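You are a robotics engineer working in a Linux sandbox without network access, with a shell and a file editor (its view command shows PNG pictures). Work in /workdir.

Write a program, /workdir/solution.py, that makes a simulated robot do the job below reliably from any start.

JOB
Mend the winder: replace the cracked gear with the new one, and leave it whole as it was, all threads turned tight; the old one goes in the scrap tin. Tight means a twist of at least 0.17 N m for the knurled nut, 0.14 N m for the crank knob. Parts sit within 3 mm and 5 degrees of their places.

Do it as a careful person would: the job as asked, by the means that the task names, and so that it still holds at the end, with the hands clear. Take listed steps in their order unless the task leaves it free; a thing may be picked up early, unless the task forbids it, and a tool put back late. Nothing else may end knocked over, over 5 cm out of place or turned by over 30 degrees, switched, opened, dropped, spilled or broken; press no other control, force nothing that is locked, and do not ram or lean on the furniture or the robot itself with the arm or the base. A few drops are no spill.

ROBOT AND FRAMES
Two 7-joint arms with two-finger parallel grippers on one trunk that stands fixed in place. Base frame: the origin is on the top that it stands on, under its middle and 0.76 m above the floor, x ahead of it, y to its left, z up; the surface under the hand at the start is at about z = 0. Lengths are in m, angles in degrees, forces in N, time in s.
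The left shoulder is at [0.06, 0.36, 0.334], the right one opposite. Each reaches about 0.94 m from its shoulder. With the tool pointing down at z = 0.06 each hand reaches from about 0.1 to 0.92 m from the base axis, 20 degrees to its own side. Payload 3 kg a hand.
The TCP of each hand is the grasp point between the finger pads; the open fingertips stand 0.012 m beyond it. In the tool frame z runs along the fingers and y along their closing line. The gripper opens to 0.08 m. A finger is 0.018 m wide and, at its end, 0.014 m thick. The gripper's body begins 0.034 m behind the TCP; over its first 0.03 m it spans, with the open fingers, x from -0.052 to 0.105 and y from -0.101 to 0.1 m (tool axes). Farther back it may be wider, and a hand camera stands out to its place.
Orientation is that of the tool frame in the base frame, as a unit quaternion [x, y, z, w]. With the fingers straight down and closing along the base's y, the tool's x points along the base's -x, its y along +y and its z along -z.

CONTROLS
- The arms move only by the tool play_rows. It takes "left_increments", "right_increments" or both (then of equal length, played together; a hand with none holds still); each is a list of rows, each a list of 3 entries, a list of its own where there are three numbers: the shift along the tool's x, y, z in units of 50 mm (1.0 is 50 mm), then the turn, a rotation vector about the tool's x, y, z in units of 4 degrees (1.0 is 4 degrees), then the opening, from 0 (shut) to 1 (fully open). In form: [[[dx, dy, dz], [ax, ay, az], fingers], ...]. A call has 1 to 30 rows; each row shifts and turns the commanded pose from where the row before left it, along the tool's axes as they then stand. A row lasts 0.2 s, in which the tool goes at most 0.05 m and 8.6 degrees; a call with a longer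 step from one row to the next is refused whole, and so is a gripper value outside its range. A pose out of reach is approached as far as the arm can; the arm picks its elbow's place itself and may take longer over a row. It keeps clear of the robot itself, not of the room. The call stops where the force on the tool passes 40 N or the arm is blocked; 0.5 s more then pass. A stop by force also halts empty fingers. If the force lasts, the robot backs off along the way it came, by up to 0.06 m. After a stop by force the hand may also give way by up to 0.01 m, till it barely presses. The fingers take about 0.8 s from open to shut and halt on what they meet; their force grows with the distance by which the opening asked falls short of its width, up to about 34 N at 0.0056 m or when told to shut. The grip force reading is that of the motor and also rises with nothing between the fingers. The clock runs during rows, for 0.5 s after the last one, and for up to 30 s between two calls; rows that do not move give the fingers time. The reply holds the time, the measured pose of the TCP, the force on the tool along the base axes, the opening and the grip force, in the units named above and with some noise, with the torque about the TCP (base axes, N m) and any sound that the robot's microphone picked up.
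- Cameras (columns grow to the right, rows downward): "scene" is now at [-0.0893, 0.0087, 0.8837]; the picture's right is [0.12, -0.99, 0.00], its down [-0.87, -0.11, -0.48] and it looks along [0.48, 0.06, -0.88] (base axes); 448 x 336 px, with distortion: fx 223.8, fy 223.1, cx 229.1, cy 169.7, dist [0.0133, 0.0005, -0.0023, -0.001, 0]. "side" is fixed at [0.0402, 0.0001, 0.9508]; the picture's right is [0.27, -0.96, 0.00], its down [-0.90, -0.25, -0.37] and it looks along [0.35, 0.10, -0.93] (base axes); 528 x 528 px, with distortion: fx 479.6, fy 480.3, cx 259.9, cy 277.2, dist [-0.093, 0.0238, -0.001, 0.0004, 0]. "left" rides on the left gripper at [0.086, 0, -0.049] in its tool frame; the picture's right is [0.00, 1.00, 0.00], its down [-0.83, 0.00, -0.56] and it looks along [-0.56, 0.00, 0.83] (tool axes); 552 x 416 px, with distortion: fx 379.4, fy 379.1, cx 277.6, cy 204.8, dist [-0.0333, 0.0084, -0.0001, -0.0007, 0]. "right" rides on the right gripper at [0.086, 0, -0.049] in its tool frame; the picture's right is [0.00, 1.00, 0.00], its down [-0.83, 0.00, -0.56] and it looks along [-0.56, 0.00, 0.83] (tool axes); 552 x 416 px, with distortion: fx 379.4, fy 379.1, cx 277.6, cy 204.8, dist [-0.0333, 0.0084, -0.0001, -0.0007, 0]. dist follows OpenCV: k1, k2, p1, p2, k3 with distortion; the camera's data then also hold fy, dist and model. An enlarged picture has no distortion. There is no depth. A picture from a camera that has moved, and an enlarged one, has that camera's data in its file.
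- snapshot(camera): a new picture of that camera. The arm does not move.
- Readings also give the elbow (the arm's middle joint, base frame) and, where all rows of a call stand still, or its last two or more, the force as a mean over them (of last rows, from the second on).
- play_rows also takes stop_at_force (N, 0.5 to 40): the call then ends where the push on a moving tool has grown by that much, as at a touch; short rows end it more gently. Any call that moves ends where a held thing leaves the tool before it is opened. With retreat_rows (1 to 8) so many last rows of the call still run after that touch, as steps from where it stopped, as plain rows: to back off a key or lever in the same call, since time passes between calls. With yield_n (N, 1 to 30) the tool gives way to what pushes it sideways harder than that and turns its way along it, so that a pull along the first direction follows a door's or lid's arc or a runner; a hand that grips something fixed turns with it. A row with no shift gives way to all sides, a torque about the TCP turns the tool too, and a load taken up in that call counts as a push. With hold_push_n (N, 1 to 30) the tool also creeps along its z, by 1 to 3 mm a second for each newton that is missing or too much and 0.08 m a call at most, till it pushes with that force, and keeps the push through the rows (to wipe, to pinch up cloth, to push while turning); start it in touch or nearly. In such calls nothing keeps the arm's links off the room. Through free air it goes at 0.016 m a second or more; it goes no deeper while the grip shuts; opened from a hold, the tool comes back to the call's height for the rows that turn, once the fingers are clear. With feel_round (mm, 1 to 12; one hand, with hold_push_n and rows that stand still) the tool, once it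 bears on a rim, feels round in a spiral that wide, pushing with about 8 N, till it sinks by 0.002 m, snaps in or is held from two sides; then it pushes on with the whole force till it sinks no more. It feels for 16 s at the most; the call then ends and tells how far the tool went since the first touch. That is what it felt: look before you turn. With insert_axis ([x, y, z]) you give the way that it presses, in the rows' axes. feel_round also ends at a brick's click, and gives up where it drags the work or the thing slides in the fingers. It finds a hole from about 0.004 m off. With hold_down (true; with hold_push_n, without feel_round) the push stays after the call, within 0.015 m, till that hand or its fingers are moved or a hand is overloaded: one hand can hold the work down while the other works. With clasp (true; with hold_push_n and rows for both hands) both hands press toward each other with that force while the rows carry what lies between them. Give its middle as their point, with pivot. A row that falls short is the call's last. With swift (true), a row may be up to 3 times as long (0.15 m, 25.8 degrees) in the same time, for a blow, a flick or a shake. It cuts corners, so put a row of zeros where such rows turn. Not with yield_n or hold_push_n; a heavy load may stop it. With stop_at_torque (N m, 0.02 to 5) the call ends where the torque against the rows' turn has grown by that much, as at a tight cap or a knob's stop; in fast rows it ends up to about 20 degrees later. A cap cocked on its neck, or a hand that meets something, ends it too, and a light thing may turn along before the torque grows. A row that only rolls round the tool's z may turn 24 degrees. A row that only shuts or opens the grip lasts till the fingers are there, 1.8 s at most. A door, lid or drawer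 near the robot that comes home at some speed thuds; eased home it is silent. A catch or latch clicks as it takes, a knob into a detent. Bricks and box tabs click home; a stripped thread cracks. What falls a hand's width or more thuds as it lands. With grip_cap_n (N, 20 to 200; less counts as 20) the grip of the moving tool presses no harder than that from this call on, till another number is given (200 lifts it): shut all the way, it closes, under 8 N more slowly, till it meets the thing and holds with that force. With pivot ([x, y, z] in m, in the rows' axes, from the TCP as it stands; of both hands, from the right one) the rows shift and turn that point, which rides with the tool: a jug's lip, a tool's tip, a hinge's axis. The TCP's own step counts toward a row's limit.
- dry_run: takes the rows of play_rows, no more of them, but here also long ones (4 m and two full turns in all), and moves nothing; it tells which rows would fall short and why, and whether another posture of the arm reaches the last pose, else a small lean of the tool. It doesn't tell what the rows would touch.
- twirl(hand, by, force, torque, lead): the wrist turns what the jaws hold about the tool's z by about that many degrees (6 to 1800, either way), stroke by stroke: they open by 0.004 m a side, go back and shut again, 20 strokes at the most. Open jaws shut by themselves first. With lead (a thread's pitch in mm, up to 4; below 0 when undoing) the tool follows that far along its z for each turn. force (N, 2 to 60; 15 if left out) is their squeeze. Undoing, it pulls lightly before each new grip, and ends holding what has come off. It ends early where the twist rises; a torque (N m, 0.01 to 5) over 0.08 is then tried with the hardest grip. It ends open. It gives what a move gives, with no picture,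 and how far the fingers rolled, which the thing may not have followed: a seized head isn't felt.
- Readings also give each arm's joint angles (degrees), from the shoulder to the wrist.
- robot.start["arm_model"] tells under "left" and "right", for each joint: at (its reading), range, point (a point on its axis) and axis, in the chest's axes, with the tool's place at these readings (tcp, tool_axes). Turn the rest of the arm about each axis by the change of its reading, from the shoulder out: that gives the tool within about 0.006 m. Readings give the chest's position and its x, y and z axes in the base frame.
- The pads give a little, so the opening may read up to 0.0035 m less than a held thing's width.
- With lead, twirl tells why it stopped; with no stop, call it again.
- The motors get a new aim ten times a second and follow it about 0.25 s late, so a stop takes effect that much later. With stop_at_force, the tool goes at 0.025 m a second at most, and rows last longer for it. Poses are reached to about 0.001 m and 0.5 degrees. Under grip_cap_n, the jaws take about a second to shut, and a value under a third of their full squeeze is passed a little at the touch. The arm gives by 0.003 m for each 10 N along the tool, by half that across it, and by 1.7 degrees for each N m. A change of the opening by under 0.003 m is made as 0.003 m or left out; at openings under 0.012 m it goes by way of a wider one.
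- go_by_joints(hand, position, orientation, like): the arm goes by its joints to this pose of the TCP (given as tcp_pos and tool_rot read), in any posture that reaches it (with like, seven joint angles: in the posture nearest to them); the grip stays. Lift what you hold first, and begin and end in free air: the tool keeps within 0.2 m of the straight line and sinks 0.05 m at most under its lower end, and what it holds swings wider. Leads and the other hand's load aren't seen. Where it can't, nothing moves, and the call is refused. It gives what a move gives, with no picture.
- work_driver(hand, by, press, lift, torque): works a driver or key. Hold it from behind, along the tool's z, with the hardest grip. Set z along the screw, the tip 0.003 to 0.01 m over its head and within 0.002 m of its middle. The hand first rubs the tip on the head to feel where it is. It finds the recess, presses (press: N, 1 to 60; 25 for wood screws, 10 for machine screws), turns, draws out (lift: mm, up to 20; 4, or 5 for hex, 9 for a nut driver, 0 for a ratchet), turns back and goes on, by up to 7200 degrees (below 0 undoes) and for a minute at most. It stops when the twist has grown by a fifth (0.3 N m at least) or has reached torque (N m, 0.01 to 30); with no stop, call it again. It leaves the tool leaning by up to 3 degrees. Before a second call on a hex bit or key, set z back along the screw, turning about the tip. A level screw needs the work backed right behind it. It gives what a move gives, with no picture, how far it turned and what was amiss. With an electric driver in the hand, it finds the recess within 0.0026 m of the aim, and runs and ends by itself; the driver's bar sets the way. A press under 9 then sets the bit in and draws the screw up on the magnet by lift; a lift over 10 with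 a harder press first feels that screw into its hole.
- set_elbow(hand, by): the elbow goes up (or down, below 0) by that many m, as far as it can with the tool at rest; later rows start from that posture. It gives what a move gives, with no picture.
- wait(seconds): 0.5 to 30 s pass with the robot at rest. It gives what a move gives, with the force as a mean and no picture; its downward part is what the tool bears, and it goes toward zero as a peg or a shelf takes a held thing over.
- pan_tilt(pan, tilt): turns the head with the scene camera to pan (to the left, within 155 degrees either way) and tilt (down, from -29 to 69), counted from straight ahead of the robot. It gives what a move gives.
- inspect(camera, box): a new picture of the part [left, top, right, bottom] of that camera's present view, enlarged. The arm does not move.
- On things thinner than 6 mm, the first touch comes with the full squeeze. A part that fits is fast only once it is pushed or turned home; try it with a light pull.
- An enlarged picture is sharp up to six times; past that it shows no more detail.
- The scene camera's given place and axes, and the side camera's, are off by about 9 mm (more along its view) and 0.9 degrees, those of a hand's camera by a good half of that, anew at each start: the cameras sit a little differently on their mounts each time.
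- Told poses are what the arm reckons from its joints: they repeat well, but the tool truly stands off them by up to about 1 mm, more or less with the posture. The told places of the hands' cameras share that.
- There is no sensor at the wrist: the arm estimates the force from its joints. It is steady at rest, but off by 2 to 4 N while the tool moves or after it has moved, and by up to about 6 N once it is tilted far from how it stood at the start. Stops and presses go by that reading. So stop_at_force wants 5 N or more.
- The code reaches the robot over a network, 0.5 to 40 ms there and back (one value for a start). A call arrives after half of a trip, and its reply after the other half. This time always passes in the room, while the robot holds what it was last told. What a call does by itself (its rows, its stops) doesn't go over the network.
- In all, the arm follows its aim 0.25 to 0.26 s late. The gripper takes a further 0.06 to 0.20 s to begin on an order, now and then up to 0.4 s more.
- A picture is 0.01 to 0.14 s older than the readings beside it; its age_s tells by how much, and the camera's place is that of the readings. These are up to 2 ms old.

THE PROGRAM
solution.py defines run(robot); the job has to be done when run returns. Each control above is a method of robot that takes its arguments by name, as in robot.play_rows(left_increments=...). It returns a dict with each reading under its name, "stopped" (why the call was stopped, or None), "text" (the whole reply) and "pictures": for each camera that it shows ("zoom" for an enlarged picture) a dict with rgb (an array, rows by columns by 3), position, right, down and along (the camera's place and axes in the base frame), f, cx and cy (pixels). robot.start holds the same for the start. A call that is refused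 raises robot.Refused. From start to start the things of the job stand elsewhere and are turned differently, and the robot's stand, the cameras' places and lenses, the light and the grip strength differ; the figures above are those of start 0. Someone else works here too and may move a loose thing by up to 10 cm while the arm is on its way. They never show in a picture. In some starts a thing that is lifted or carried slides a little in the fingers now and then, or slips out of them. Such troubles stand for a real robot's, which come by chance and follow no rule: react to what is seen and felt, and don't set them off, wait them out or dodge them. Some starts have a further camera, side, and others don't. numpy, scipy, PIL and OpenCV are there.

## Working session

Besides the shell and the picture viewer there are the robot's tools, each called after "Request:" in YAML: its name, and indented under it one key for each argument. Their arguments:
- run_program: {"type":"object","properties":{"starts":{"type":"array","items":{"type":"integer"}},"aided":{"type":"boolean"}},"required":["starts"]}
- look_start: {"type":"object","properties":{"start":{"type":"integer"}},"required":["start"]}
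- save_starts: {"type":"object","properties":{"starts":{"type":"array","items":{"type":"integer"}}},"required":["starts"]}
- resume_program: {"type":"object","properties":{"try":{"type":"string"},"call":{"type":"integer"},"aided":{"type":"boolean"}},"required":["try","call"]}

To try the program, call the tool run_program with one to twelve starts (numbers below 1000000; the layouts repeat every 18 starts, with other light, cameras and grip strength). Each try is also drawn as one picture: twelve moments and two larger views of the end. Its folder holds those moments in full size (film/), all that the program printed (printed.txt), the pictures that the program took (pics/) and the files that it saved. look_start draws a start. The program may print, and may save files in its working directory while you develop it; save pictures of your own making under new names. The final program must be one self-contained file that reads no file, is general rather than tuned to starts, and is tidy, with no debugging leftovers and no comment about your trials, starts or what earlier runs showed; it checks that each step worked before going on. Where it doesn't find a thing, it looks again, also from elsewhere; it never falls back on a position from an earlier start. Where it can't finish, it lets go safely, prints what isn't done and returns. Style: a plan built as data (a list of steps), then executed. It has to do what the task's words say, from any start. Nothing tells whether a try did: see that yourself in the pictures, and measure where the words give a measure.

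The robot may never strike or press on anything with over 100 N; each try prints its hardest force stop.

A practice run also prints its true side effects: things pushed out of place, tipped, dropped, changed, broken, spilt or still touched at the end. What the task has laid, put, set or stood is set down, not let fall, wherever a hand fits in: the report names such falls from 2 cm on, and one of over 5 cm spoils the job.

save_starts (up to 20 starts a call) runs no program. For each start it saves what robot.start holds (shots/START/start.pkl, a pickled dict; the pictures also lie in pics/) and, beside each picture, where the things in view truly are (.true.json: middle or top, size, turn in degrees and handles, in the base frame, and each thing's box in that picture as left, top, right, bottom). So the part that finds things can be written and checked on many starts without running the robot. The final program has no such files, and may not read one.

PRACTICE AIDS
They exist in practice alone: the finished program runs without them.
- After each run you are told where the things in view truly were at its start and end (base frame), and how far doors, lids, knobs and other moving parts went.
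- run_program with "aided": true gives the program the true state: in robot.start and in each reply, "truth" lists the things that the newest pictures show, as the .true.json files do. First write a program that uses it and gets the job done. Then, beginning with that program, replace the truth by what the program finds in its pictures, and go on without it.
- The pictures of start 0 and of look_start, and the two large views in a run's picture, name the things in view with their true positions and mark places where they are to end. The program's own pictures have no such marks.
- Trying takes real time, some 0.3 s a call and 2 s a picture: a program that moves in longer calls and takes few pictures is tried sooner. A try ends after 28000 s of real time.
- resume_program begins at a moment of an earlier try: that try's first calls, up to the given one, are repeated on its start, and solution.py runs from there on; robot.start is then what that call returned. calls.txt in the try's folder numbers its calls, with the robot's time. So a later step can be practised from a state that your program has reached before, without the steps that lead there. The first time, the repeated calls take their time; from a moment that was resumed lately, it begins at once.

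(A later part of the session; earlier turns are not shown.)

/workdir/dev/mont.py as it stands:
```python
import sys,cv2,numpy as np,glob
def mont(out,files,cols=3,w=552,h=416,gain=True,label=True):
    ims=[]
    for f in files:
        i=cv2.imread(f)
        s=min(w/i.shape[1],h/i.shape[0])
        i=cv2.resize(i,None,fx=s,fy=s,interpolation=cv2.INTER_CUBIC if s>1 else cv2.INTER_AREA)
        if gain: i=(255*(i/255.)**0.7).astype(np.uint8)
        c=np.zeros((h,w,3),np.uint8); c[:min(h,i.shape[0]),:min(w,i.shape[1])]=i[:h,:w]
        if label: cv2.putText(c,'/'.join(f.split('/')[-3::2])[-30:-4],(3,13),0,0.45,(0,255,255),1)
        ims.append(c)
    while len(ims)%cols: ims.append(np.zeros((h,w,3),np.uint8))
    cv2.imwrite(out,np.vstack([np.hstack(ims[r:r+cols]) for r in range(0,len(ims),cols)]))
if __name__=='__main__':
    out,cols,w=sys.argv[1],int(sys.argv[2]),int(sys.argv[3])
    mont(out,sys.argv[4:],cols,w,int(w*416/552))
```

Request:
run_program:
  starts: [300,301,302,303,304,305,306,307,308,309,310,313]
  aided: false

```text
start 300: the program ran to its end; ended at 1067 s after 515 calls; force stops 0; side effects: none; picture: runs/046_start300/film.png
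truly, at the start (base frame, m): large gear middle [0.355, 0.03, 0.047], turned -90.0 degrees; new gear middle [0.295, -0.17, 0.018], turned -90.0 degrees; bridge plate middle [0.355, 0.08, 0.051], turned -90.0 degrees; crank middle [0.355, 0.005, 0.081], turned -90.0 degrees; winding cone middle [0.355, 0.144, 0.105], turned -90.0 degrees; knurled nut middle [0.355, 0.212, 0.062], turned -90.0 degrees; knurled nut middle [0.355, -0.052, 0.062], turned -90.0 degrees; crank knob middle [0.355, 0.03, 0.08], turned -90.0 degrees; cracked gear middle [0.355, 0.101, 0.034], turned -90.0 degrees; scrap tin top [0.445, -0.195, 0.012], turned -90.0 degrees; aerial cable end middle [0.831, 0.117, 0.363]; adapter plug middle [0.827, -0.275, 0.279], turned -90.0 degrees; butterfly ornament middle [0.845, 0.303, 0.295], turned -90.0 degrees; adapter cord middle [0.829, -0.271, 0.23]; bottle cap middle [0.659, 0.455, 0.185], turned -78.0 degrees; string loop middle [0.848, -0.117, 0.439]
truly, at the end (base frame, m): large gear middle [0.355, 0.029, 0.047], turned -89.0 degrees; small gear middle [0.354, 0.144, 0.047], turned -90.0 degrees; new gear middle [0.355, 0.1, 0.034], turned -90.0 degrees; bridge plate middle [0.355, 0.08, 0.051], turned -89.0 degrees; crank middle [0.356, 0.005, 0.081], turned -87.0 degrees; winding cone middle [0.355, 0.144, 0.105], turned -90.0 degrees; knurled nut middle [0.354, 0.211, 0.062], turned -70.0 degrees; knurled nut middle [0.355, -0.053, 0.062], turned 128.0 degrees; crank knob middle [0.355, 0.029, 0.08], turned 149.0 degrees; cracked gear middle [0.446, -0.195, 0.022], turned -90.0 degrees; scrap tin top [0.446, -0.195, 0.012], turned -90.0 degrees; winder base middle [0.355, 0.079, 0.068], turned -90.0 degrees; work board middle [0.375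, 0.08, 0.004], turned -90.0 degrees; scrap tin middle [0.446, -0.195, 0.019], turned -90.0 degrees; winder leaflet middle [0.652, 0.028, 0.133], turned -89.0 degrees; bottle cap middle [0.659, 0.455, 0.185], turned -78.0 degrees
truly, parts that move: adapter switch slides from 0 (shut) to 2 (open) mm: -0 at the start, -0 to -0 on the way, -0 at the end
the left nut holds a twist of 0.26 N m
the right nut holds a twist of 0.24 N m
the knob holds a twist of 0.21 N m
the winder is mended

start 301: the program ran to its end; ended at 1267 s after 600 calls; force stops 0; side effects: none; picture: runs/046_start301/film.png
truly, at the start (base frame, m): large gear middle [0.355, 0.03, 0.047], turned -90.0 degrees; new gear middle [0.295, -0.17, 0.018], turned -90.0 degrees; bridge plate middle [0.355, 0.08, 0.051], turned -90.0 degrees; crank middle [0.355, 0.005, 0.081], turned -90.0 degrees; winding cone middle [0.355, 0.144, 0.105], turned -90.0 degrees; knurled nut middle [0.355, 0.212, 0.062], turned -90.0 degrees; knurled nut middle [0.355, -0.052, 0.062], turned -90.0 degrees; crank knob middle [0.355, 0.03, 0.08], turned -90.0 degrees; cracked gear middle [0.355, 0.101, 0.034], turned -90.0 degrees; scrap tin top [0.445, -0.195, 0.012], turned -90.0 degrees; adapter plug middle [0.827, -0.275, 0.279], turned -90.0 degrees; adapter cord middle [0.829, -0.271, 0.23]; wide cable plug middle [0.777, -0.258, 0.124], turned -90.0 degrees; string loop middle [0.848, -0.118, 0.439]; adapter switch middle [0.821, -0.252, 0.16], slid to -0.0 (shut 0.0, open 0.002); phone charger middle [0.81, -0.254, 0.126], turned -90.0 degrees
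truly, at the end (base frame, m): large gear middle [0.354, 0.029, 0.047], turned -90.0 degrees; small gear middle [0.354, 0.143, 0.047], turned -90.0 degrees; new gear middle [0.354, 0.1, 0.034], turned -90.0 degrees; bridge plate middle [0.354, 0.079, 0.051], turned -90.0 degrees; crank middle [0.354, 0.005, 0.081], turned -88.0 degrees; winding cone middle [0.355, 0.143, 0.105], turned -90.0 degrees; knurled nut middle [0.355, 0.211, 0.062], turned -82.0 degrees; knurled nut middle [0.354, -0.053, 0.062], turned 130.0 degrees; crank knob middle [0.354, 0.029, 0.08], turned -89.0 degrees; cracked gear middle [0.447, -0.194, 0.022], turned -90.0 degrees; scrap tin top [0.445, -0.195, 0.012], turned -90.0 degrees; winder base middle [0.354, 0.079, 0.068], turned -90.0 degrees; work board middle [0.375, 0.08, 0.004], turned -90.0 degrees; scrap tin middle [0.445, -0.195, 0.019], turned -90.0 degrees; winder leaflet middle [0.657, 0.056, 0.133], turned -90.0 degrees; bottle cap middle [0.659, 0.455, 0.185], turned -78.0 degrees
truly, parts that move: adapter switch slides from 0 (shut) to 2 (open) mm: -0 at the start, -0 to -0 on the way, -0 at the end
the left nut holds a twist of 0.27 N m
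screw home right nut: the right nut does not come tight
the right nut holds a twist of 0.25 N m
the knob holds a twist of 0.29 N m
the winder is mended

start 302: the program ran to its end; ended at 1472 s after 727 calls; force stops 0; side effects: none; picture: runs/046_start302/film.png
truly, at the start (base frame, m): large gear middle [0.355, 0.03, 0.047], turned -90.0 degrees; new gear middle [0.217, -0.156, 0.018], turned 2.0 degrees; bridge plate middle [0.355, 0.08, 0.051], turned -90.0 degrees; crank middle [0.355, 0.005, 0.081], turned -90.0 degrees; winding cone middle [0.355, 0.144, 0.105], turned -90.0 degrees; knurled nut middle [0.355, 0.212, 0.062], turned -90.0 degrees; knurled nut middle [0.355, -0.052, 0.062], turned -90.0 degrees; crank knob middle [0.355, 0.03, 0.08], turned -90.0 degrees; cracked gear middle [0.355, 0.101, 0.034], turned -90.0 degrees; scrap tin top [0.445, -0.195, 0.012], turned -90.0 degrees; bottle cap middle [0.659, 0.455, 0.185], turned -78.0 degrees; aerial cable end middle [0.831, 0.117, 0.363]; water bottle middle [0.659, 0.455, 0.094], turned -78.0 degrees; crumpled tissue middle [0.618, 0.371, 0.008], its own corners [[0.61, 0.395, 0.0], [0.6, 0.359, 0.0], [0.625, 0.351, 0.0], [0.641, 0.387, 0.0]], 56% lying open; adapter plug middle [0.827, -0.275, 0.279], turned -90.0 degrees; winder leaflet middle [0.655, 0.048, 0.133], turned -90.0 degrees
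truly, at the end (base frame, m): large gear middle [0.353, 0.029, 0.047], turned -89.0 degrees; small gear middle [0.354, 0.143, 0.047], turned -91.0 degrees; new gear middle [0.354, 0.1, 0.034], turned 13.0 degrees; bridge plate middle [0.353, 0.079, 0.051], turned -90.0 degrees; crank middle [0.354, 0.005, 0.081], turned -88.0 degrees; winding cone middle [0.354, 0.144, 0.105], turned -91.0 degrees; knurled nut middle [0.354, 0.211, 0.062], turned -82.0 degrees; knurled nut middle [0.354, -0.053, 0.062], turned 151.0 degrees; crank knob middle [0.354, 0.029, 0.08], turned 149.0 degrees; cracked gear middle [0.445, -0.195, 0.022], turned -85.0 degrees; scrap tin top [0.445, -0.195, 0.012], turned -90.0 degrees; winder base middle [0.354, 0.079, 0.068], turned -90.0 degrees; work board middle [0.375, 0.08, 0.004], turned -90.0 degrees; scrap tin middle [0.445, -0.195, 0.019], turned -90.0 degrees; winder leaflet middle [0.655, 0.048, 0.133], turned -90.0 degrees; bottle cap middle [0.659, 0.455, 0.185], turned -78.0 degrees
truly, parts that move: adapter switch slides from 0 (shut) to 2 (open) mm: -0 at the start, -0 to -0 on the way, -0 at the end
put on left nut: stopped in row 12 (right hand): the held thing left the tool; the commanded pose is now the measured one
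the left nut holds a twist of 0.25 N m
put on right nut: the right nut is not to be seen where it should be
the right nut holds a twist of 0.25 N m
put on crank: stopped in row 6 (right hand): the held thing left the tool; the commanded pose is now the measured one
put on crank: the fingers did not shut on the crank
put on crank: the fingers did not shut on the crank
the knob holds a twist of 0.22 N m
the winder is mended

start 303: the program ran to its end; ended at 1010 s after 506 calls; force stops 0; side effects: none; picture: runs/046_start303/film.png
truly, at the start (base frame, m): large gear middle [0.355, 0.03, 0.047], turned -90.0 degrees; new gear middle [0.295, -0.17, 0.018], turned -90.0 degrees; bridge plate middle [0.355, 0.08, 0.051], turned -90.0 degrees; crank middle [0.355, 0.005, 0.081], turned -90.0 degrees; winding cone middle [0.355, 0.144, 0.105], turned -90.0 degrees; knurled nut middle [0.355, 0.212, 0.062], turned -90.0 degrees; knurled nut middle [0.355, -0.052, 0.062], turned -90.0 degrees; crank knob middle [0.355, 0.03, 0.08], turned -90.0 degrees; cracked gear middle [0.355, 0.101, 0.034], turned -90.0 degrees; scrap tin top [0.445, -0.195, 0.012], turned -90.0 degrees; bottle cap middle [0.659, 0.455, 0.185], turned -78.0 degrees; butterfly ornament middle [0.845, 0.303, 0.295], turned -90.0 degrees; adapter plug middle [0.827, -0.275, 0.279], turned -90.0 degrees; aerial cable end middle [0.831, 0.117, 0.363]; adapter cord middle [0.829, -0.271, 0.23]; water bottle middle [0.659, 0.455, 0.094], turned -78.0 degrees
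truly, at the end (base frame, m): large gear middle [0.354, 0.031, 0.047], turned -89.0 degrees; small gear middle [0.353, 0.145, 0.047], turned -90.0 degrees; new gear middle [0.353, 0.102, 0.034], turned -90.0 degrees; bridge plate middle [0.354, 0.081, 0.051], turned -90.0 degrees; crank middle [0.355, 0.006, 0.081], turned -88.0 degrees; winding cone middle [0.354, 0.145, 0.105], turned -90.0 degrees; knurled nut middle [0.354, 0.213, 0.062], turned -76.0 degrees; knurled nut middle [0.354, -0.051, 0.062], turned 123.0 degrees; crank knob middle [0.354, 0.031, 0.08], turned 140.0 degrees; cracked gear middle [0.446, -0.194, 0.022], turned -90.0 degrees; scrap tin top [0.445, -0.195, 0.012], turned -90.0 degrees; winder base middle [0.354, 0.081, 0.068], turned -90.0 degrees; work board middle [0.375, 0.08, 0.004], turned -90.0 degrees; scrap tin middle [0.445, -0.195, 0.019], turned -90.0 degrees; winder leaflet middle [0.652, -0.014, 0.133], turned -90.0 degrees; bottle cap middle [0.659, 0.455, 0.185], turned -78.0 degrees
truly, parts that move: adapter switch slides from 0 (shut) to 2 (open) mm: -0 at the start, -0 to -0 on the way, -0 at the end
the left nut holds a twist of 0.23 N m
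the right nut holds a twist of 0.26 N m
the knob holds a twist of 0.21 N m
the winder is mended

start 304: the program ran to its end; ended at 1026 s after 509 calls; force stops 0; side effects: none; picture: runs/046_start304/film.png
truly, at the start (base frame, m): large gear middle [0.355, 0.13, 0.047], turned -90.0 degrees; new gear middle [0.295, -0.07, 0.018], turned -90.0 degrees; bridge plate middle [0.355, 0.18, 0.051], turned -90.0 degrees; crank middle [0.355, 0.105, 0.081], turned -90.0 degrees; winding cone middle [0.355, 0.244, 0.105], turned -90.0 degrees; knurled nut middle [0.355, 0.312, 0.062], turned -90.0 degrees; knurled nut middle [0.355, 0.048, 0.062], turned -90.0 degrees; crank knob middle [0.355, 0.13, 0.08], turned -90.0 degrees; cracked gear middle [0.355, 0.201, 0.034], turned -90.0 degrees; scrap tin top [0.445, -0.095, 0.012], turned -90.0 degrees; clip jaw middle [0.838, 0.113, 0.346], turned to 1.9 degrees (shut -18.0, open 28.0); adapter cord middle [0.829, -0.171, 0.23]; wide cable plug middle [0.777, -0.158, 0.124], turned -90.0 degrees; adapter switch middle [0.821, -0.152, 0.16], slid to -0.0 (shut 0.0, open 0.002); winder leaflet middle [0.657, 0.16, 0.133], turned -91.0 degrees; phone charger middle [0.81, -0.154, 0.126], turned -90.0 degrees
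truly, at the end (base frame, m): large gear middle [0.354, 0.129, 0.047], turned -90.0 degrees; small gear middle [0.355, 0.244, 0.047], turned -91.0 degrees; new gear middle [0.355, 0.2, 0.034], turned -90.0 degrees; bridge plate middle [0.354, 0.18, 0.051], turned -90.0 degrees; crank middle [0.354, 0.105, 0.081], turned -89.0 degrees; winding cone middle [0.355, 0.244, 0.105], turned -91.0 degrees; knurled nut middle [0.355, 0.311, 0.062], turned -79.0 degrees; knurled nut middle [0.354, 0.047, 0.062], turned -106.0 degrees; crank knob middle [0.354, 0.129, 0.08], turned 142.0 degrees; cracked gear middle [0.445, -0.095, 0.022], turned -90.0 degrees; scrap tin top [0.445, -0.095, 0.012], turned -90.0 degrees; winder base middle [0.354, 0.179, 0.068], turned -90.0 degrees; work board middle [0.375, 0.18, 0.004], turned -90.0 degrees; scrap tin middle [0.445, -0.095, 0.019], turned -90.0 degrees; winder leaflet middle [0.657, 0.16, 0.133], turned -91.0 degrees; bottle cap middle [0.659, 0.555, 0.185], turned -78.0 degrees
truly, parts that move: clip jaw turns from -18 (shut) to 28 (open) degrees: 1.9 at the start, 1.9 to 1.9 on the way, 1.9 at the end; adapter switch slides from 0 (shut) to 2 (open) mm: -0 at the start, -0 to -0 on the way, -0 at the end
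the left nut holds a twist of 0.24 N m
the right nut holds a twist of 0.25 N m
the knob holds a twist of 0.26 N m
the winder is mended

start 305: the program ran to its end; ended at 1100 s after 526 calls; force stops 0; side effects: none; picture: runs/046_start305/film.png
truly, at the start (base frame, m): large gear middle [0.355, -0.02, 0.047], turned -90.0 degrees; new gear middle [0.295, -0.22, 0.018], turned -90.0 degrees; bridge plate middle [0.355, 0.03, 0.051], turned -90.0 degrees; crank middle [0.355, -0.045, 0.081], turned -90.0 degrees; winding cone middle [0.355, 0.094, 0.105], turned -90.0 degrees; knurled nut middle [0.355, 0.162, 0.062], turned -90.0 degrees; knurled nut middle [0.355, -0.102, 0.062], turned -90.0 degrees; crank knob middle [0.355, -0.02, 0.08], turned -90.0 degrees; cracked gear middle [0.355, 0.051, 0.034], turned -90.0 degrees; scrap tin top [0.445, -0.245, 0.012], turned -90.0 degrees; wide cable plug middle [0.777, -0.308, 0.124], turned -90.0 degrees; adapter switch middle [0.821, -0.302, 0.16], slid to -0.0 (shut 0.0, open 0.002); phone charger middle [0.81, -0.304, 0.126], turned -90.0 degrees; insulated flask middle [0.628, -0.453, 0.061], turned -98.0 degrees; winder leaflet middle [0.663, -0.014, 0.133], turned -90.0 degrees; aerial cable end middle [0.831, 0.067, 0.363]
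truly, at the end (base frame, m): large gear middle [0.353, -0.021, 0.047], turned -90.0 degrees; small gear middle [0.354, 0.093, 0.047], turned -90.0 degrees; new gear middle [0.354, 0.05, 0.034], turned -90.0 degrees; bridge plate middle [0.354, 0.03, 0.051], turned -90.0 degrees; crank middle [0.354, -0.045, 0.081], turned -88.0 degrees; winding cone middle [0.355, 0.093, 0.105], turned -90.0 degrees; knurled nut middle [0.354, 0.161, 0.062], turned -82.0 degrees; knurled nut middle [0.353, -0.103, 0.062], turned 131.0 degrees; crank knob middle [0.353, -0.021, 0.08], turned 137.0 degrees; cracked gear middle [0.446, -0.245, 0.022], turned -90.0 degrees; scrap tin top [0.445, -0.245, 0.012], turned -90.0 degrees; winder base middle [0.354, 0.029, 0.068], turned -90.0 degrees; work board middle [0.375, 0.03, 0.004], turned -90.0 degrees; scrap tin middle [0.445, -0.245, 0.019], turned -90.0 degrees; sewing thread middle [0.201, -0.159, 0.002]; winder leaflet middle [0.663, -0.014, 0.133], turned -90.0 degrees
truly, parts that move: adapter switch slides from 0 (shut) to 2 (open) mm: -0 at the start, -0 to -0 on the way, -0 at the end
the left nut holds a twist of 0.24 N m
the right nut holds a twist of 0.33 N m
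the knob holds a twist of 0.21 N m
the winder is mended

start 306: the program ran to its end; ended at 1023 s after 495 calls; force stops 0; side effects: none; picture: runs/046_start306/film.png
truly, at the start (base frame, m): large gear middle [0.355, 0.13, 0.047], turned -90.0 degrees; new gear middle [0.295, -0.07, 0.018], turned -90.0 degrees; bridge plate middle [0.355, 0.18, 0.051], turned -90.0 degrees; crank middle [0.355, 0.105, 0.081], turned -90.0 degrees; winding cone middle [0.355, 0.244, 0.105], turned -90.0 degrees; knurled nut middle [0.355, 0.312, 0.062], turned -90.0 degrees; knurled nut middle [0.355, 0.048, 0.062], turned -90.0 degrees; crank knob middle [0.355, 0.13, 0.08], turned -90.0 degrees; cracked gear middle [0.355, 0.201, 0.034], turned -90.0 degrees; scrap tin top [0.445, -0.095, 0.012], turned -90.0 degrees; clip jaw middle [0.838, 0.113, 0.346], turned to 1.9 degrees (shut -18.0, open 28.0); adapter plug middle [0.827, -0.175, 0.279], turned -90.0 degrees; bottle cap middle [0.659, 0.555, 0.185], turned -78.0 degrees; adapter cord middle [0.829, -0.171, 0.23]; butterfly ornament middle [0.845, 0.403, 0.295], turned -90.0 degrees; aerial cable end middle [0.831, 0.217, 0.363]
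truly, at the end (base frame, m): large gear middle [0.354, 0.128, 0.047], turned -90.0 degrees; small gear middle [0.355, 0.243, 0.047], turned -91.0 degrees; new gear middle [0.355, 0.2, 0.034], turned -90.0 degrees; bridge plate middle [0.354, 0.178, 0.051], turned -90.0 degrees; crank middle [0.355, 0.104, 0.081], turned -88.0 degrees; winding cone middle [0.355, 0.243, 0.105], turned -91.0 degrees; knurled nut middle [0.355, 0.311, 0.062], turned -82.0 degrees; knurled nut middle [0.354, 0.047, 0.062], turned 130.0 degrees; crank knob middle [0.354, 0.129, 0.08], turned 139.0 degrees; cracked gear middle [0.446, -0.096, 0.022], turned -90.0 degrees; scrap tin top [0.445, -0.095, 0.012], turned -90.0 degrees; winder base middle [0.354, 0.179, 0.068], turned -90.0 degrees; work board middle [0.375, 0.18, 0.004], turned -90.0 degrees; scrap tin middle [0.445, -0.095, 0.019], turned -90.0 degrees; winder leaflet middle [0.659, 0.078, 0.133], turned -90.0 degrees; bottle cap middle [0.659, 0.555, 0.185], turned -78.0 degrees
truly, parts that move: clip jaw turns from -18 (shut) to 28 (open) degrees: 1.9 at the start, 1.9 to 1.9 on the way, 1.9 at the end; adapter switch slides from 0 (shut) to 2 (open) mm: -0 at the start, -0 to -0 on the way, -0 at the end
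the left nut holds a twist of 0.24 N m
the right nut holds a twist of 0.26 N m
the knob holds a twist of 0.20 N m
the winder is mended

start 307: the program ran to its end; ended at 980 s after 492 calls; force stops 0; side effects: none; picture: runs/046_start307/film.png
truly, at the start (base frame, m): large gear middle [0.305, 0.13, 0.047], turned -90.0 degrees; new gear middle [0.245, -0.07, 0.018], turned -90.0 degrees; bridge plate middle [0.305, 0.18, 0.051], turned -90.0 degrees; crank middle [0.305, 0.105, 0.081], turned -90.0 degrees; winding cone middle [0.305, 0.244, 0.105], turned -90.0 degrees; knurled nut middle [0.305, 0.312, 0.062], turned -90.0 degrees; knurled nut middle [0.305, 0.048, 0.062], turned -90.0 degrees; crank knob middle [0.305, 0.13, 0.08], turned -90.0 degrees; cracked gear middle [0.305, 0.201, 0.034], turned -90.0 degrees; scrap tin top [0.395, -0.095, 0.012], turned -90.0 degrees; clip jaw middle [0.788, 0.113, 0.346], turned to 1.9 degrees (shut -18.0, open 28.0); bottle cap middle [0.609, 0.555, 0.185], turned -78.0 degrees; adapter plug middle [0.777, -0.175, 0.279], turned -90.0 degrees; winder leaflet middle [0.614, 0.162, 0.133], turned -90.0 degrees; aerial cable end middle [0.781, 0.217, 0.363]; wide cable plug middle [0.727, -0.158, 0.124], turned -90.0 degrees
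truly, at the end (base frame, m): large gear middle [0.303, 0.13, 0.047], turned -90.0 degrees; small gear middle [0.303, 0.244, 0.047], turned -90.0 degrees; new gear middle [0.303, 0.201, 0.034], turned -90.0 degrees; bridge plate middle [0.303, 0.18, 0.051], turned -90.0 degrees; crank middle [0.304, 0.105, 0.081], turned -88.0 degrees; winding cone middle [0.304, 0.244, 0.105], turned -90.0 degrees; knurled nut middle [0.304, 0.312, 0.062], turned -82.0 degrees; knurled nut middle [0.303, 0.048, 0.062], turned 131.0 degrees; crank knob middle [0.303, 0.13, 0.08], turned 138.0 degrees; cracked gear middle [0.396, -0.095, 0.022], turned -90.0 degrees; scrap tin top [0.395, -0.095, 0.012], turned -90.0 degrees; winder base middle [0.303, 0.18, 0.068], turned -90.0 degrees; work board middle [0.325, 0.18, 0.004], turned -90.0 degrees; scrap tin middle [0.395, -0.095, 0.019], turned -90.0 degrees; bottle cap middle [0.609, 0.555, 0.185], turned -78.0 degrees; winder leaflet middle [0.614, 0.162, 0.133], turned -90.0 degrees
truly, parts that move: clip jaw turns from -18 (shut) to 28 (open) degrees: 1.9 at the start, 1.9 to 1.9 on the way, 1.9 at the end; adapter switch slides from 0 (shut) to 2 (open) mm: -0 at the start, -0 to -0 on the way, -0 at the end
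the left nut holds a twist of 0.24 N m
the right nut holds a twist of 0.24 N m
the knob holds a twist of 0.31 N m
the winder is mended

start 308: the program ran to its end; ended at 4300 s after 1514 calls; force stops 1, the hardest at 40 N; side effects: none; picture: runs/046_start308/film.png
truly, at the start (base frame, m): large gear middle [0.355, 0.08, 0.047], turned -90.0 degrees; new gear middle [0.295, -0.12, 0.018], turned -90.0 degrees; bridge plate middle [0.355, 0.13, 0.051], turned -90.0 degrees; crank middle [0.355, 0.055, 0.081], turned -90.0 degrees; winding cone middle [0.355, 0.194, 0.105], turned -90.0 degrees; knurled nut middle [0.355, 0.262, 0.062], turned -90.0 degrees; knurled nut middle [0.355, -0.002, 0.062], turned -90.0 degrees; crank knob middle [0.355, 0.08, 0.08], turned -90.0 degrees; cracked gear middle [0.355, 0.151, 0.034], turned -90.0 degrees; scrap tin top [0.445, -0.145, 0.012], turned -90.0 degrees; string loop middle [0.848, -0.067, 0.439]; adapter plug middle [0.827, -0.225, 0.279], turned -90.0 degrees; adapter cord middle [0.829, -0.221, 0.23]; bottle cap middle [0.659, 0.505, 0.185], turned -78.0 degrees; clip jaw middle [0.838, 0.063, 0.346], turned to 1.9 degrees (shut -18.0, open 28.0); steel clip middle [0.846, 0.073, 0.338], turned -92.0 degrees
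truly, at the end (base frame, m): large gear middle [0.355, 0.079, 0.047], turned -89.0 degrees; small gear middle [0.356, 0.193, 0.047], turned -90.0 degrees; new gear middle [0.356, 0.15, 0.034], turned -90.0 degrees; bridge plate middle [0.356, 0.129, 0.051], turned -90.0 degrees; crank middle [0.41, -0.083, 0.019], turned -15.0 degrees; winding cone middle [0.485, 0.245, 0.056], turned -74.0 degrees; knurled nut middle [0.356, 0.261, 0.062], turned -76.0 degrees; knurled nut middle [0.355, -0.003, 0.062], turned 119.0 degrees; crank knob middle [0.516, -0.034, 0.018], turned -67.0 degrees; cracked gear middle [0.388, -0.126, 0.022], turned -128.0 degrees; scrap tin top [0.38, -0.116, 0.012], turned -136.0 degrees; scrap tin middle [0.38, -0.116, 0.019], turned -136.0 degrees; winder base middle [0.356, 0.129, 0.068], turned -90.0 degrees; winder leaflet middle [0.66, 0.073, 0.133], turned -90.0 degrees; work board middle [0.375, 0.13, 0.004], turned -90.0 degrees; charging cable plug middle [0.325, -0.298, 0.003], turned -54.0 degrees
truly, parts that move: clip jaw turns from -18 (shut) to 28 (open) degrees: 1.9 at the start, 1.9 to 1.9 on the way, 1.9 at the end; adapter switch slides from 0 (shut) to 2 (open) mm: -0 at the start, -0 to -0 on the way, -0 at the end
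take off left nut: the arm fell short
take off plate: stopped in row 15 (right hand): the held thing left the tool; the commanded pose is now the measured one
the left nut holds a twist of 0.24 N m
the right nut holds a twist of 0.32 N m
put on crank: stopped in row 1 (right hand): the held thing left the tool; the commanded pose is now the measured one
put on crank: stopped in row 6 (right hand): the held thing left the tool; the commanded pose is now the measured one
put on crank: the crank is not to be seen where it should be
put on crank: the crank is nowhere to be seen
put on crank: the crank is nowhere to be seen
put on crank: stopped in row 21 (right hand): the held thing left the tool; the commanded pose is now the measured one
put on crank: the fingers did not shut on the crank
put on crank: the fingers did not shut on the crank
put on crank: the fingers did not shut on the crank
put on crank: the fingers did not shut on the crank
not done: put on crank, put on knob, screw home knob, put on cone, turn back crank, withdraw

start 309: the program ran to its end; ended at 954 s after 478 calls; force stops 0; side effects: none; picture: runs/046_start309/film.png
truly, at the start (base frame, m): large gear middle [0.355, 0.03, 0.047], turned -90.0 degrees; new gear middle [0.295, -0.17, 0.018], turned -90.0 degrees; bridge plate middle [0.355, 0.08, 0.051], turned -90.0 degrees; crank middle [0.355, 0.005, 0.081], turned -90.0 degrees; winding cone middle [0.355, 0.144, 0.105], turned -90.0 degrees; knurled nut middle [0.355, 0.212, 0.062], turned -90.0 degrees; knurled nut middle [0.355, -0.052, 0.062], turned -90.0 degrees; crank knob middle [0.355, 0.03, 0.08], turned -90.0 degrees; cracked gear middle [0.355, 0.101, 0.034], turned -90.0 degrees; scrap tin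 top [0.445, -0.195, 0.012], turned -90.0 degrees; aerial cable end middle [0.831, 0.117, 0.363]; adapter cord middle [0.829, -0.271, 0.23]; wide cable plug middle [0.777, -0.258, 0.124], turned -90.0 degrees; butterfly ornament middle [0.845, 0.303, 0.295], turned -90.0 degrees; insulated flask middle [0.628, -0.403, 0.061], turned -98.0 degrees; adapter switch middle [0.821, -0.252, 0.16], slid to -0.0 (shut 0.0, open 0.002)
truly, at the end (base frame, m): large gear middle [0.355, 0.029, 0.047], turned -90.0 degrees; small gear middle [0.355, 0.143, 0.047], turned -90.0 degrees; new gear middle [0.355, 0.1, 0.034], turned -90.0 degrees; bridge plate middle [0.355, 0.08, 0.051], turned -90.0 degrees; crank middle [0.356, 0.005, 0.081], turned -88.0 degrees; winding cone middle [0.355, 0.142, 0.105], turned -90.0 degrees; knurled nut middle [0.355, 0.211, 0.062], turned -76.0 degrees; knurled nut middle [0.355, -0.053, 0.062], turned 125.0 degrees; crank knob middle [0.355, 0.029, 0.08], turned -89.0 degrees; cracked gear middle [0.446, -0.195, 0.022], turned -90.0 degrees; scrap tin top [0.445, -0.195, 0.012], turned -90.0 degrees; winder base middle [0.355, 0.079, 0.068], turned -90.0 degrees; work board middle [0.376, 0.08, 0.004], turned -90.0 degrees; scrap tin middle [0.445, -0.195, 0.019], turned -90.0 degrees; winder leaflet middle [0.656, 0.056, 0.133], turned -89.0 degrees; bottle cap middle [0.659, 0.455, 0.185], turned -78.0 degrees
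truly, parts that move: adapter switch slides from 0 (shut) to 2 (open) mm: -0 at the start, -0 to -0 on the way, -0 at the end
the left nut holds a twist of 0.35 N m
the right nut holds a twist of 0.26 N m
the knob holds a twist of 0.24 N m
the winder is mended

start 310: the program ran to its end; ended at 1053 s after 515 calls; force stops 0; side effects: none; picture: runs/046_start310/film.png
truly, at the start (base frame, m): large gear middle [0.305, 0.13, 0.047], turned -90.0 degrees; new gear middle [0.245, -0.07, 0.018], turned -90.0 degrees; bridge plate middle [0.305, 0.18, 0.051], turned -90.0 degrees; crank middle [0.305, 0.105, 0.081], turned -90.0 degrees; winding cone middle [0.305, 0.244, 0.105], turned -90.0 degrees; knurled nut middle [0.305, 0.312, 0.062], turned -90.0 degrees; knurled nut middle [0.305, 0.048, 0.062], turned -90.0 degrees; crank knob middle [0.305, 0.13, 0.08], turned -90.0 degrees; cracked gear middle [0.305, 0.201, 0.034], turned -90.0 degrees; scrap tin top [0.395, -0.095, 0.012], turned -90.0 degrees; bottle cap middle [0.609, 0.555, 0.185], turned -78.0 degrees; water bottle middle [0.609, 0.555, 0.094], turned -78.0 degrees; butterfly ornament middle [0.795, 0.403, 0.295], turned -90.0 degrees; crumpled tissue middle [0.568, 0.471, 0.008], its own corners [[0.56, 0.495, 0.0], [0.55, 0.459, 0.0], [0.575, 0.451, 0.0], [0.591, 0.487, 0.0]], 56% lying open; string loop middle [0.798, -0.017, 0.439]; adapter plug middle [0.777, -0.175, 0.279], turned -90.0 degrees
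truly, at the end (base frame, m): large gear middle [0.305, 0.129, 0.047], turned -88.0 degrees; small gear middle [0.305, 0.242, 0.047], turned -90.0 degrees; new gear middle [0.305, 0.2, 0.034], turned -91.0 degrees; bridge plate middle [0.305, 0.179, 0.051], turned -90.0 degrees; crank middle [0.306, 0.105, 0.081], turned -88.0 degrees; winding cone middle [0.306, 0.242, 0.105], turned -90.0 degrees; knurled nut middle [0.305, 0.31, 0.062], turned -71.0 degrees; knurled nut middle [0.305, 0.046, 0.062], turned 130.0 degrees; crank knob middle [0.305, 0.128, 0.08], turned 136.0 degrees; cracked gear middle [0.395, -0.096, 0.022], turned -91.0 degrees; scrap tin top [0.395, -0.095, 0.012], turned -90.0 degrees; winder base middle [0.305, 0.178, 0.068], turned -90.0 degrees; work board middle [0.325, 0.18, 0.004], turned -90.0 degrees; scrap tin middle [0.395, -0.095, 0.019], turned -90.0 degrees; bottle cap middle [0.609, 0.555, 0.185], turned -78.0 degrees; winder leaflet middle [0.607, 0.151, 0.133], turned -91.0 degrees
truly, parts that move: clip jaw turns from -18 (shut) to 28 (open) degrees: 1.9 at the start, 1.9 to 1.9 on the way, 1.9 at the end
the left nut holds a twist of 0.24 N m
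the right nut holds a twist of 0.27 N m
the knob holds a twist of 0.23 N m
the winder is mended

start 313: the program ran to its end; ended at 1128 s after 540 calls; force stops 0; side effects: none; picture: runs/046_start313/film.png
truly, at the start (base frame, m): large gear middle [0.305, 0.08, 0.047], turned -90.0 degrees; new gear middle [0.168, -0.124, 0.018], turned 7.0 degrees; bridge plate middle [0.305, 0.13, 0.051], turned -90.0 degrees; crank middle [0.305, 0.055, 0.081], turned -90.0 degrees; winding cone middle [0.305, 0.194, 0.105], turned -90.0 degrees; knurled nut middle [0.305, 0.262, 0.062], turned -90.0 degrees; knurled nut middle [0.305, -0.002, 0.062], turned -90.0 degrees; crank knob middle [0.305, 0.08, 0.08], turned -90.0 degrees; cracked gear middle [0.305, 0.151, 0.034], turned -90.0 degrees; scrap tin top [0.395, -0.145, 0.012], turned -90.0 degrees; bottle cap middle [0.609, 0.505, 0.185], turned -78.0 degrees; string loop middle [0.798, -0.068, 0.439]; adapter cord middle [0.779, -0.221, 0.23]; butterfly ornament middle [0.795, 0.353, 0.295], turned -90.0 degrees; wide cable plug middle [0.727, -0.208, 0.124], turned -90.0 degrees; clip jaw middle [0.788, 0.063, 0.346], turned to 1.9 degrees (shut -18.0, open 28.0)
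truly, at the end (base frame, m): large gear middle [0.307, 0.08, 0.047], turned -87.0 degrees; small gear middle [0.306, 0.193, 0.047], turned -90.0 degrees; new gear middle [0.306, 0.151, 0.034], turned 12.0 degrees; bridge plate middle [0.306, 0.13, 0.051], turned -90.0 degrees; crank middle [0.308, 0.055, 0.081], turned -88.0 degrees; winding cone middle [0.306, 0.193, 0.105], turned -90.0 degrees; knurled nut middle [0.306, 0.261, 0.062], turned -78.0 degrees; knurled nut middle [0.307, -0.003, 0.062], turned -125.0 degrees; crank knob middle [0.307, 0.079, 0.08], turned 131.0 degrees; cracked gear middle [0.397, -0.145, 0.022], turned -90.0 degrees; scrap tin top [0.396, -0.145, 0.012], turned -90.0 degrees; winder base middle [0.307, 0.129, 0.068], turned -90.0 degrees; work board middle [0.326, 0.13, 0.004], turned -90.0 degrees; scrap tin middle [0.396, -0.145, 0.019], turned -90.0 degrees; bottle cap middle [0.609, 0.505, 0.185], turned -78.0 degrees; winder leaflet middle [0.612, 0.1, 0.133], turned -88.0 degrees
truly, parts that move: clip jaw turns from -18 (shut) to 28 (open) degrees: 1.9 at the start, 1.9 to 1.9 on the way, 1.9 at the end; adapter switch slides from 0 (shut) to 2 (open) mm: -0 at the start, -0 to -0 on the way, -0 at the end
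the left nut holds a twist of 0.25 N m
the right nut holds a twist of 0.28 N m
put on crank: the arm fell short
the knob holds a twist of 0.31 N m
the winder is mended
```

```bash
cd /workdir; L=($(ls runs/046_start308/pics/*.png)); echo ${#L[@]}; python3 dev/mont.py /tmp/m.png 8 200 ${L[@]:80:64}
```

```text
306
```

View /tmp/m.png

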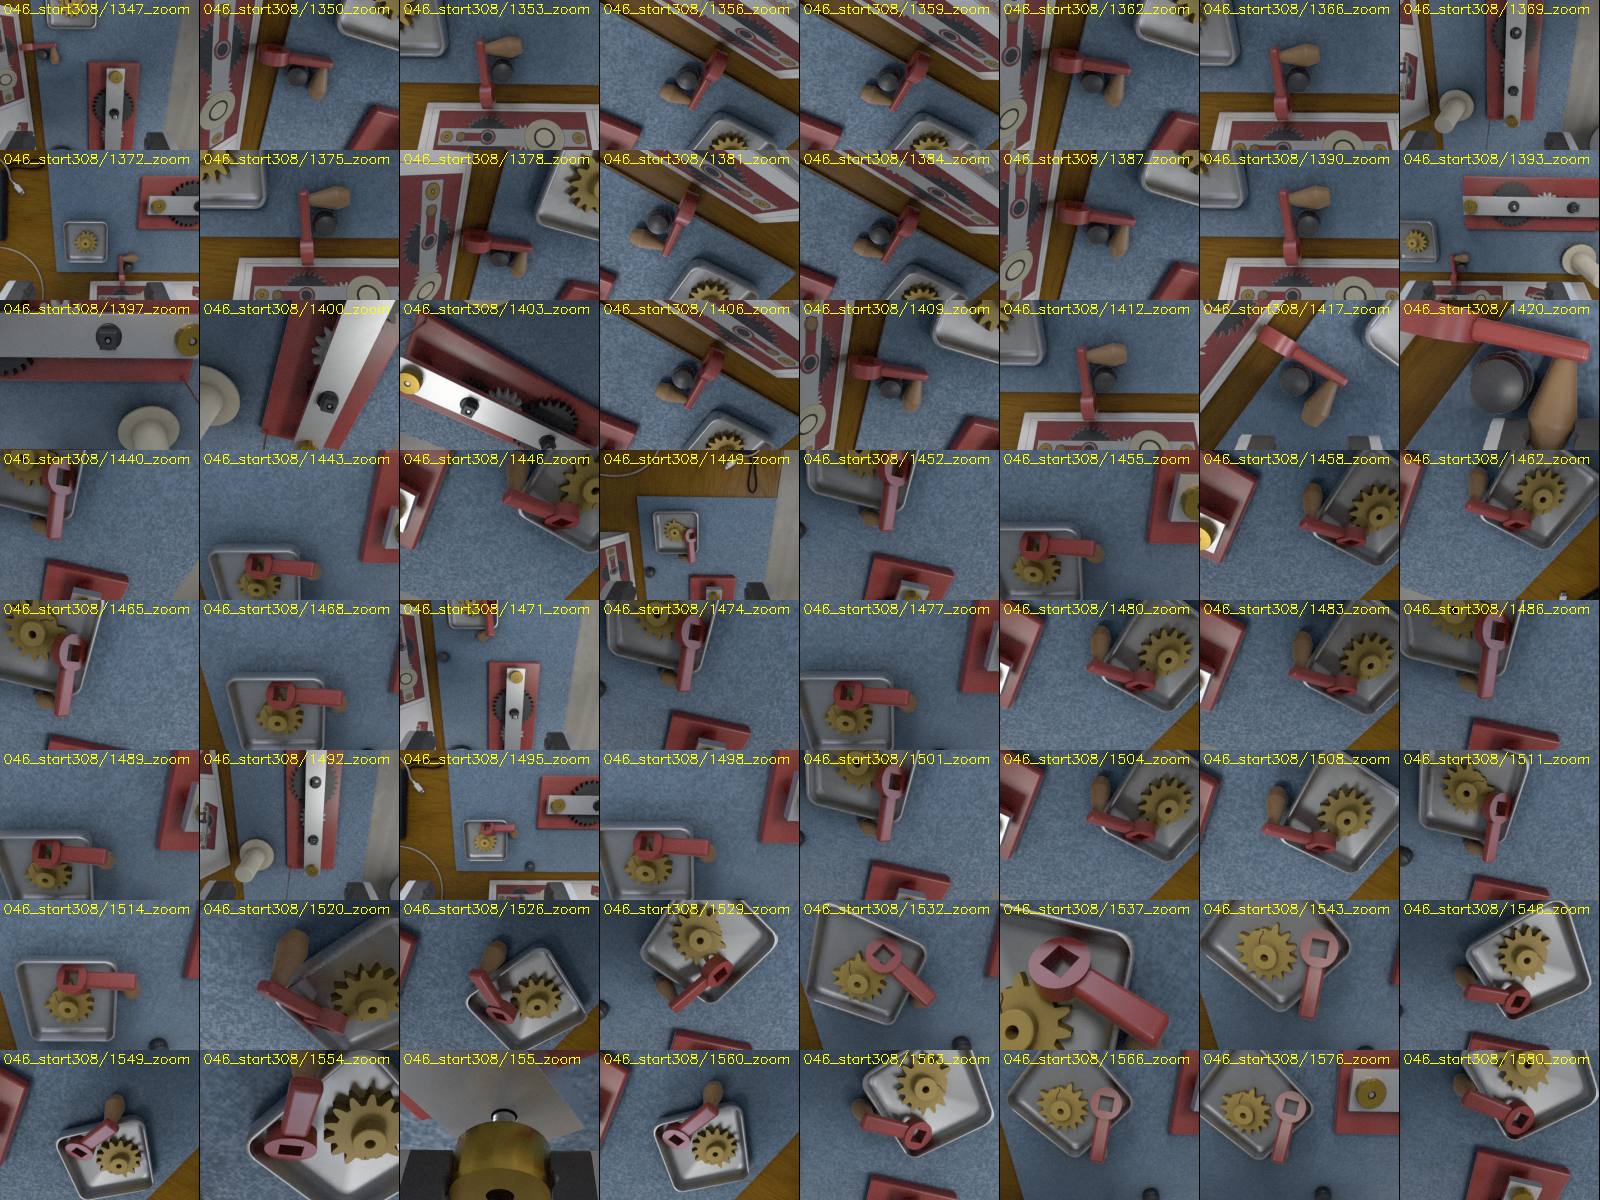

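```bash
cd /workdir && L=($(ls -v runs/046_start308/pics/*.png)); python3 dev/mont.py /tmp/m.png 8 200 ${L[@]:78:48}; for i in 78 126 160 200 240; do echo -n "$i $(basename ${L[$i]}) "; done
```

```text
78 443_zoom.png 126 683_zoom.png 160 790_zoom.png 200 1030_zoom.png 240 1344_zoom.png 
```

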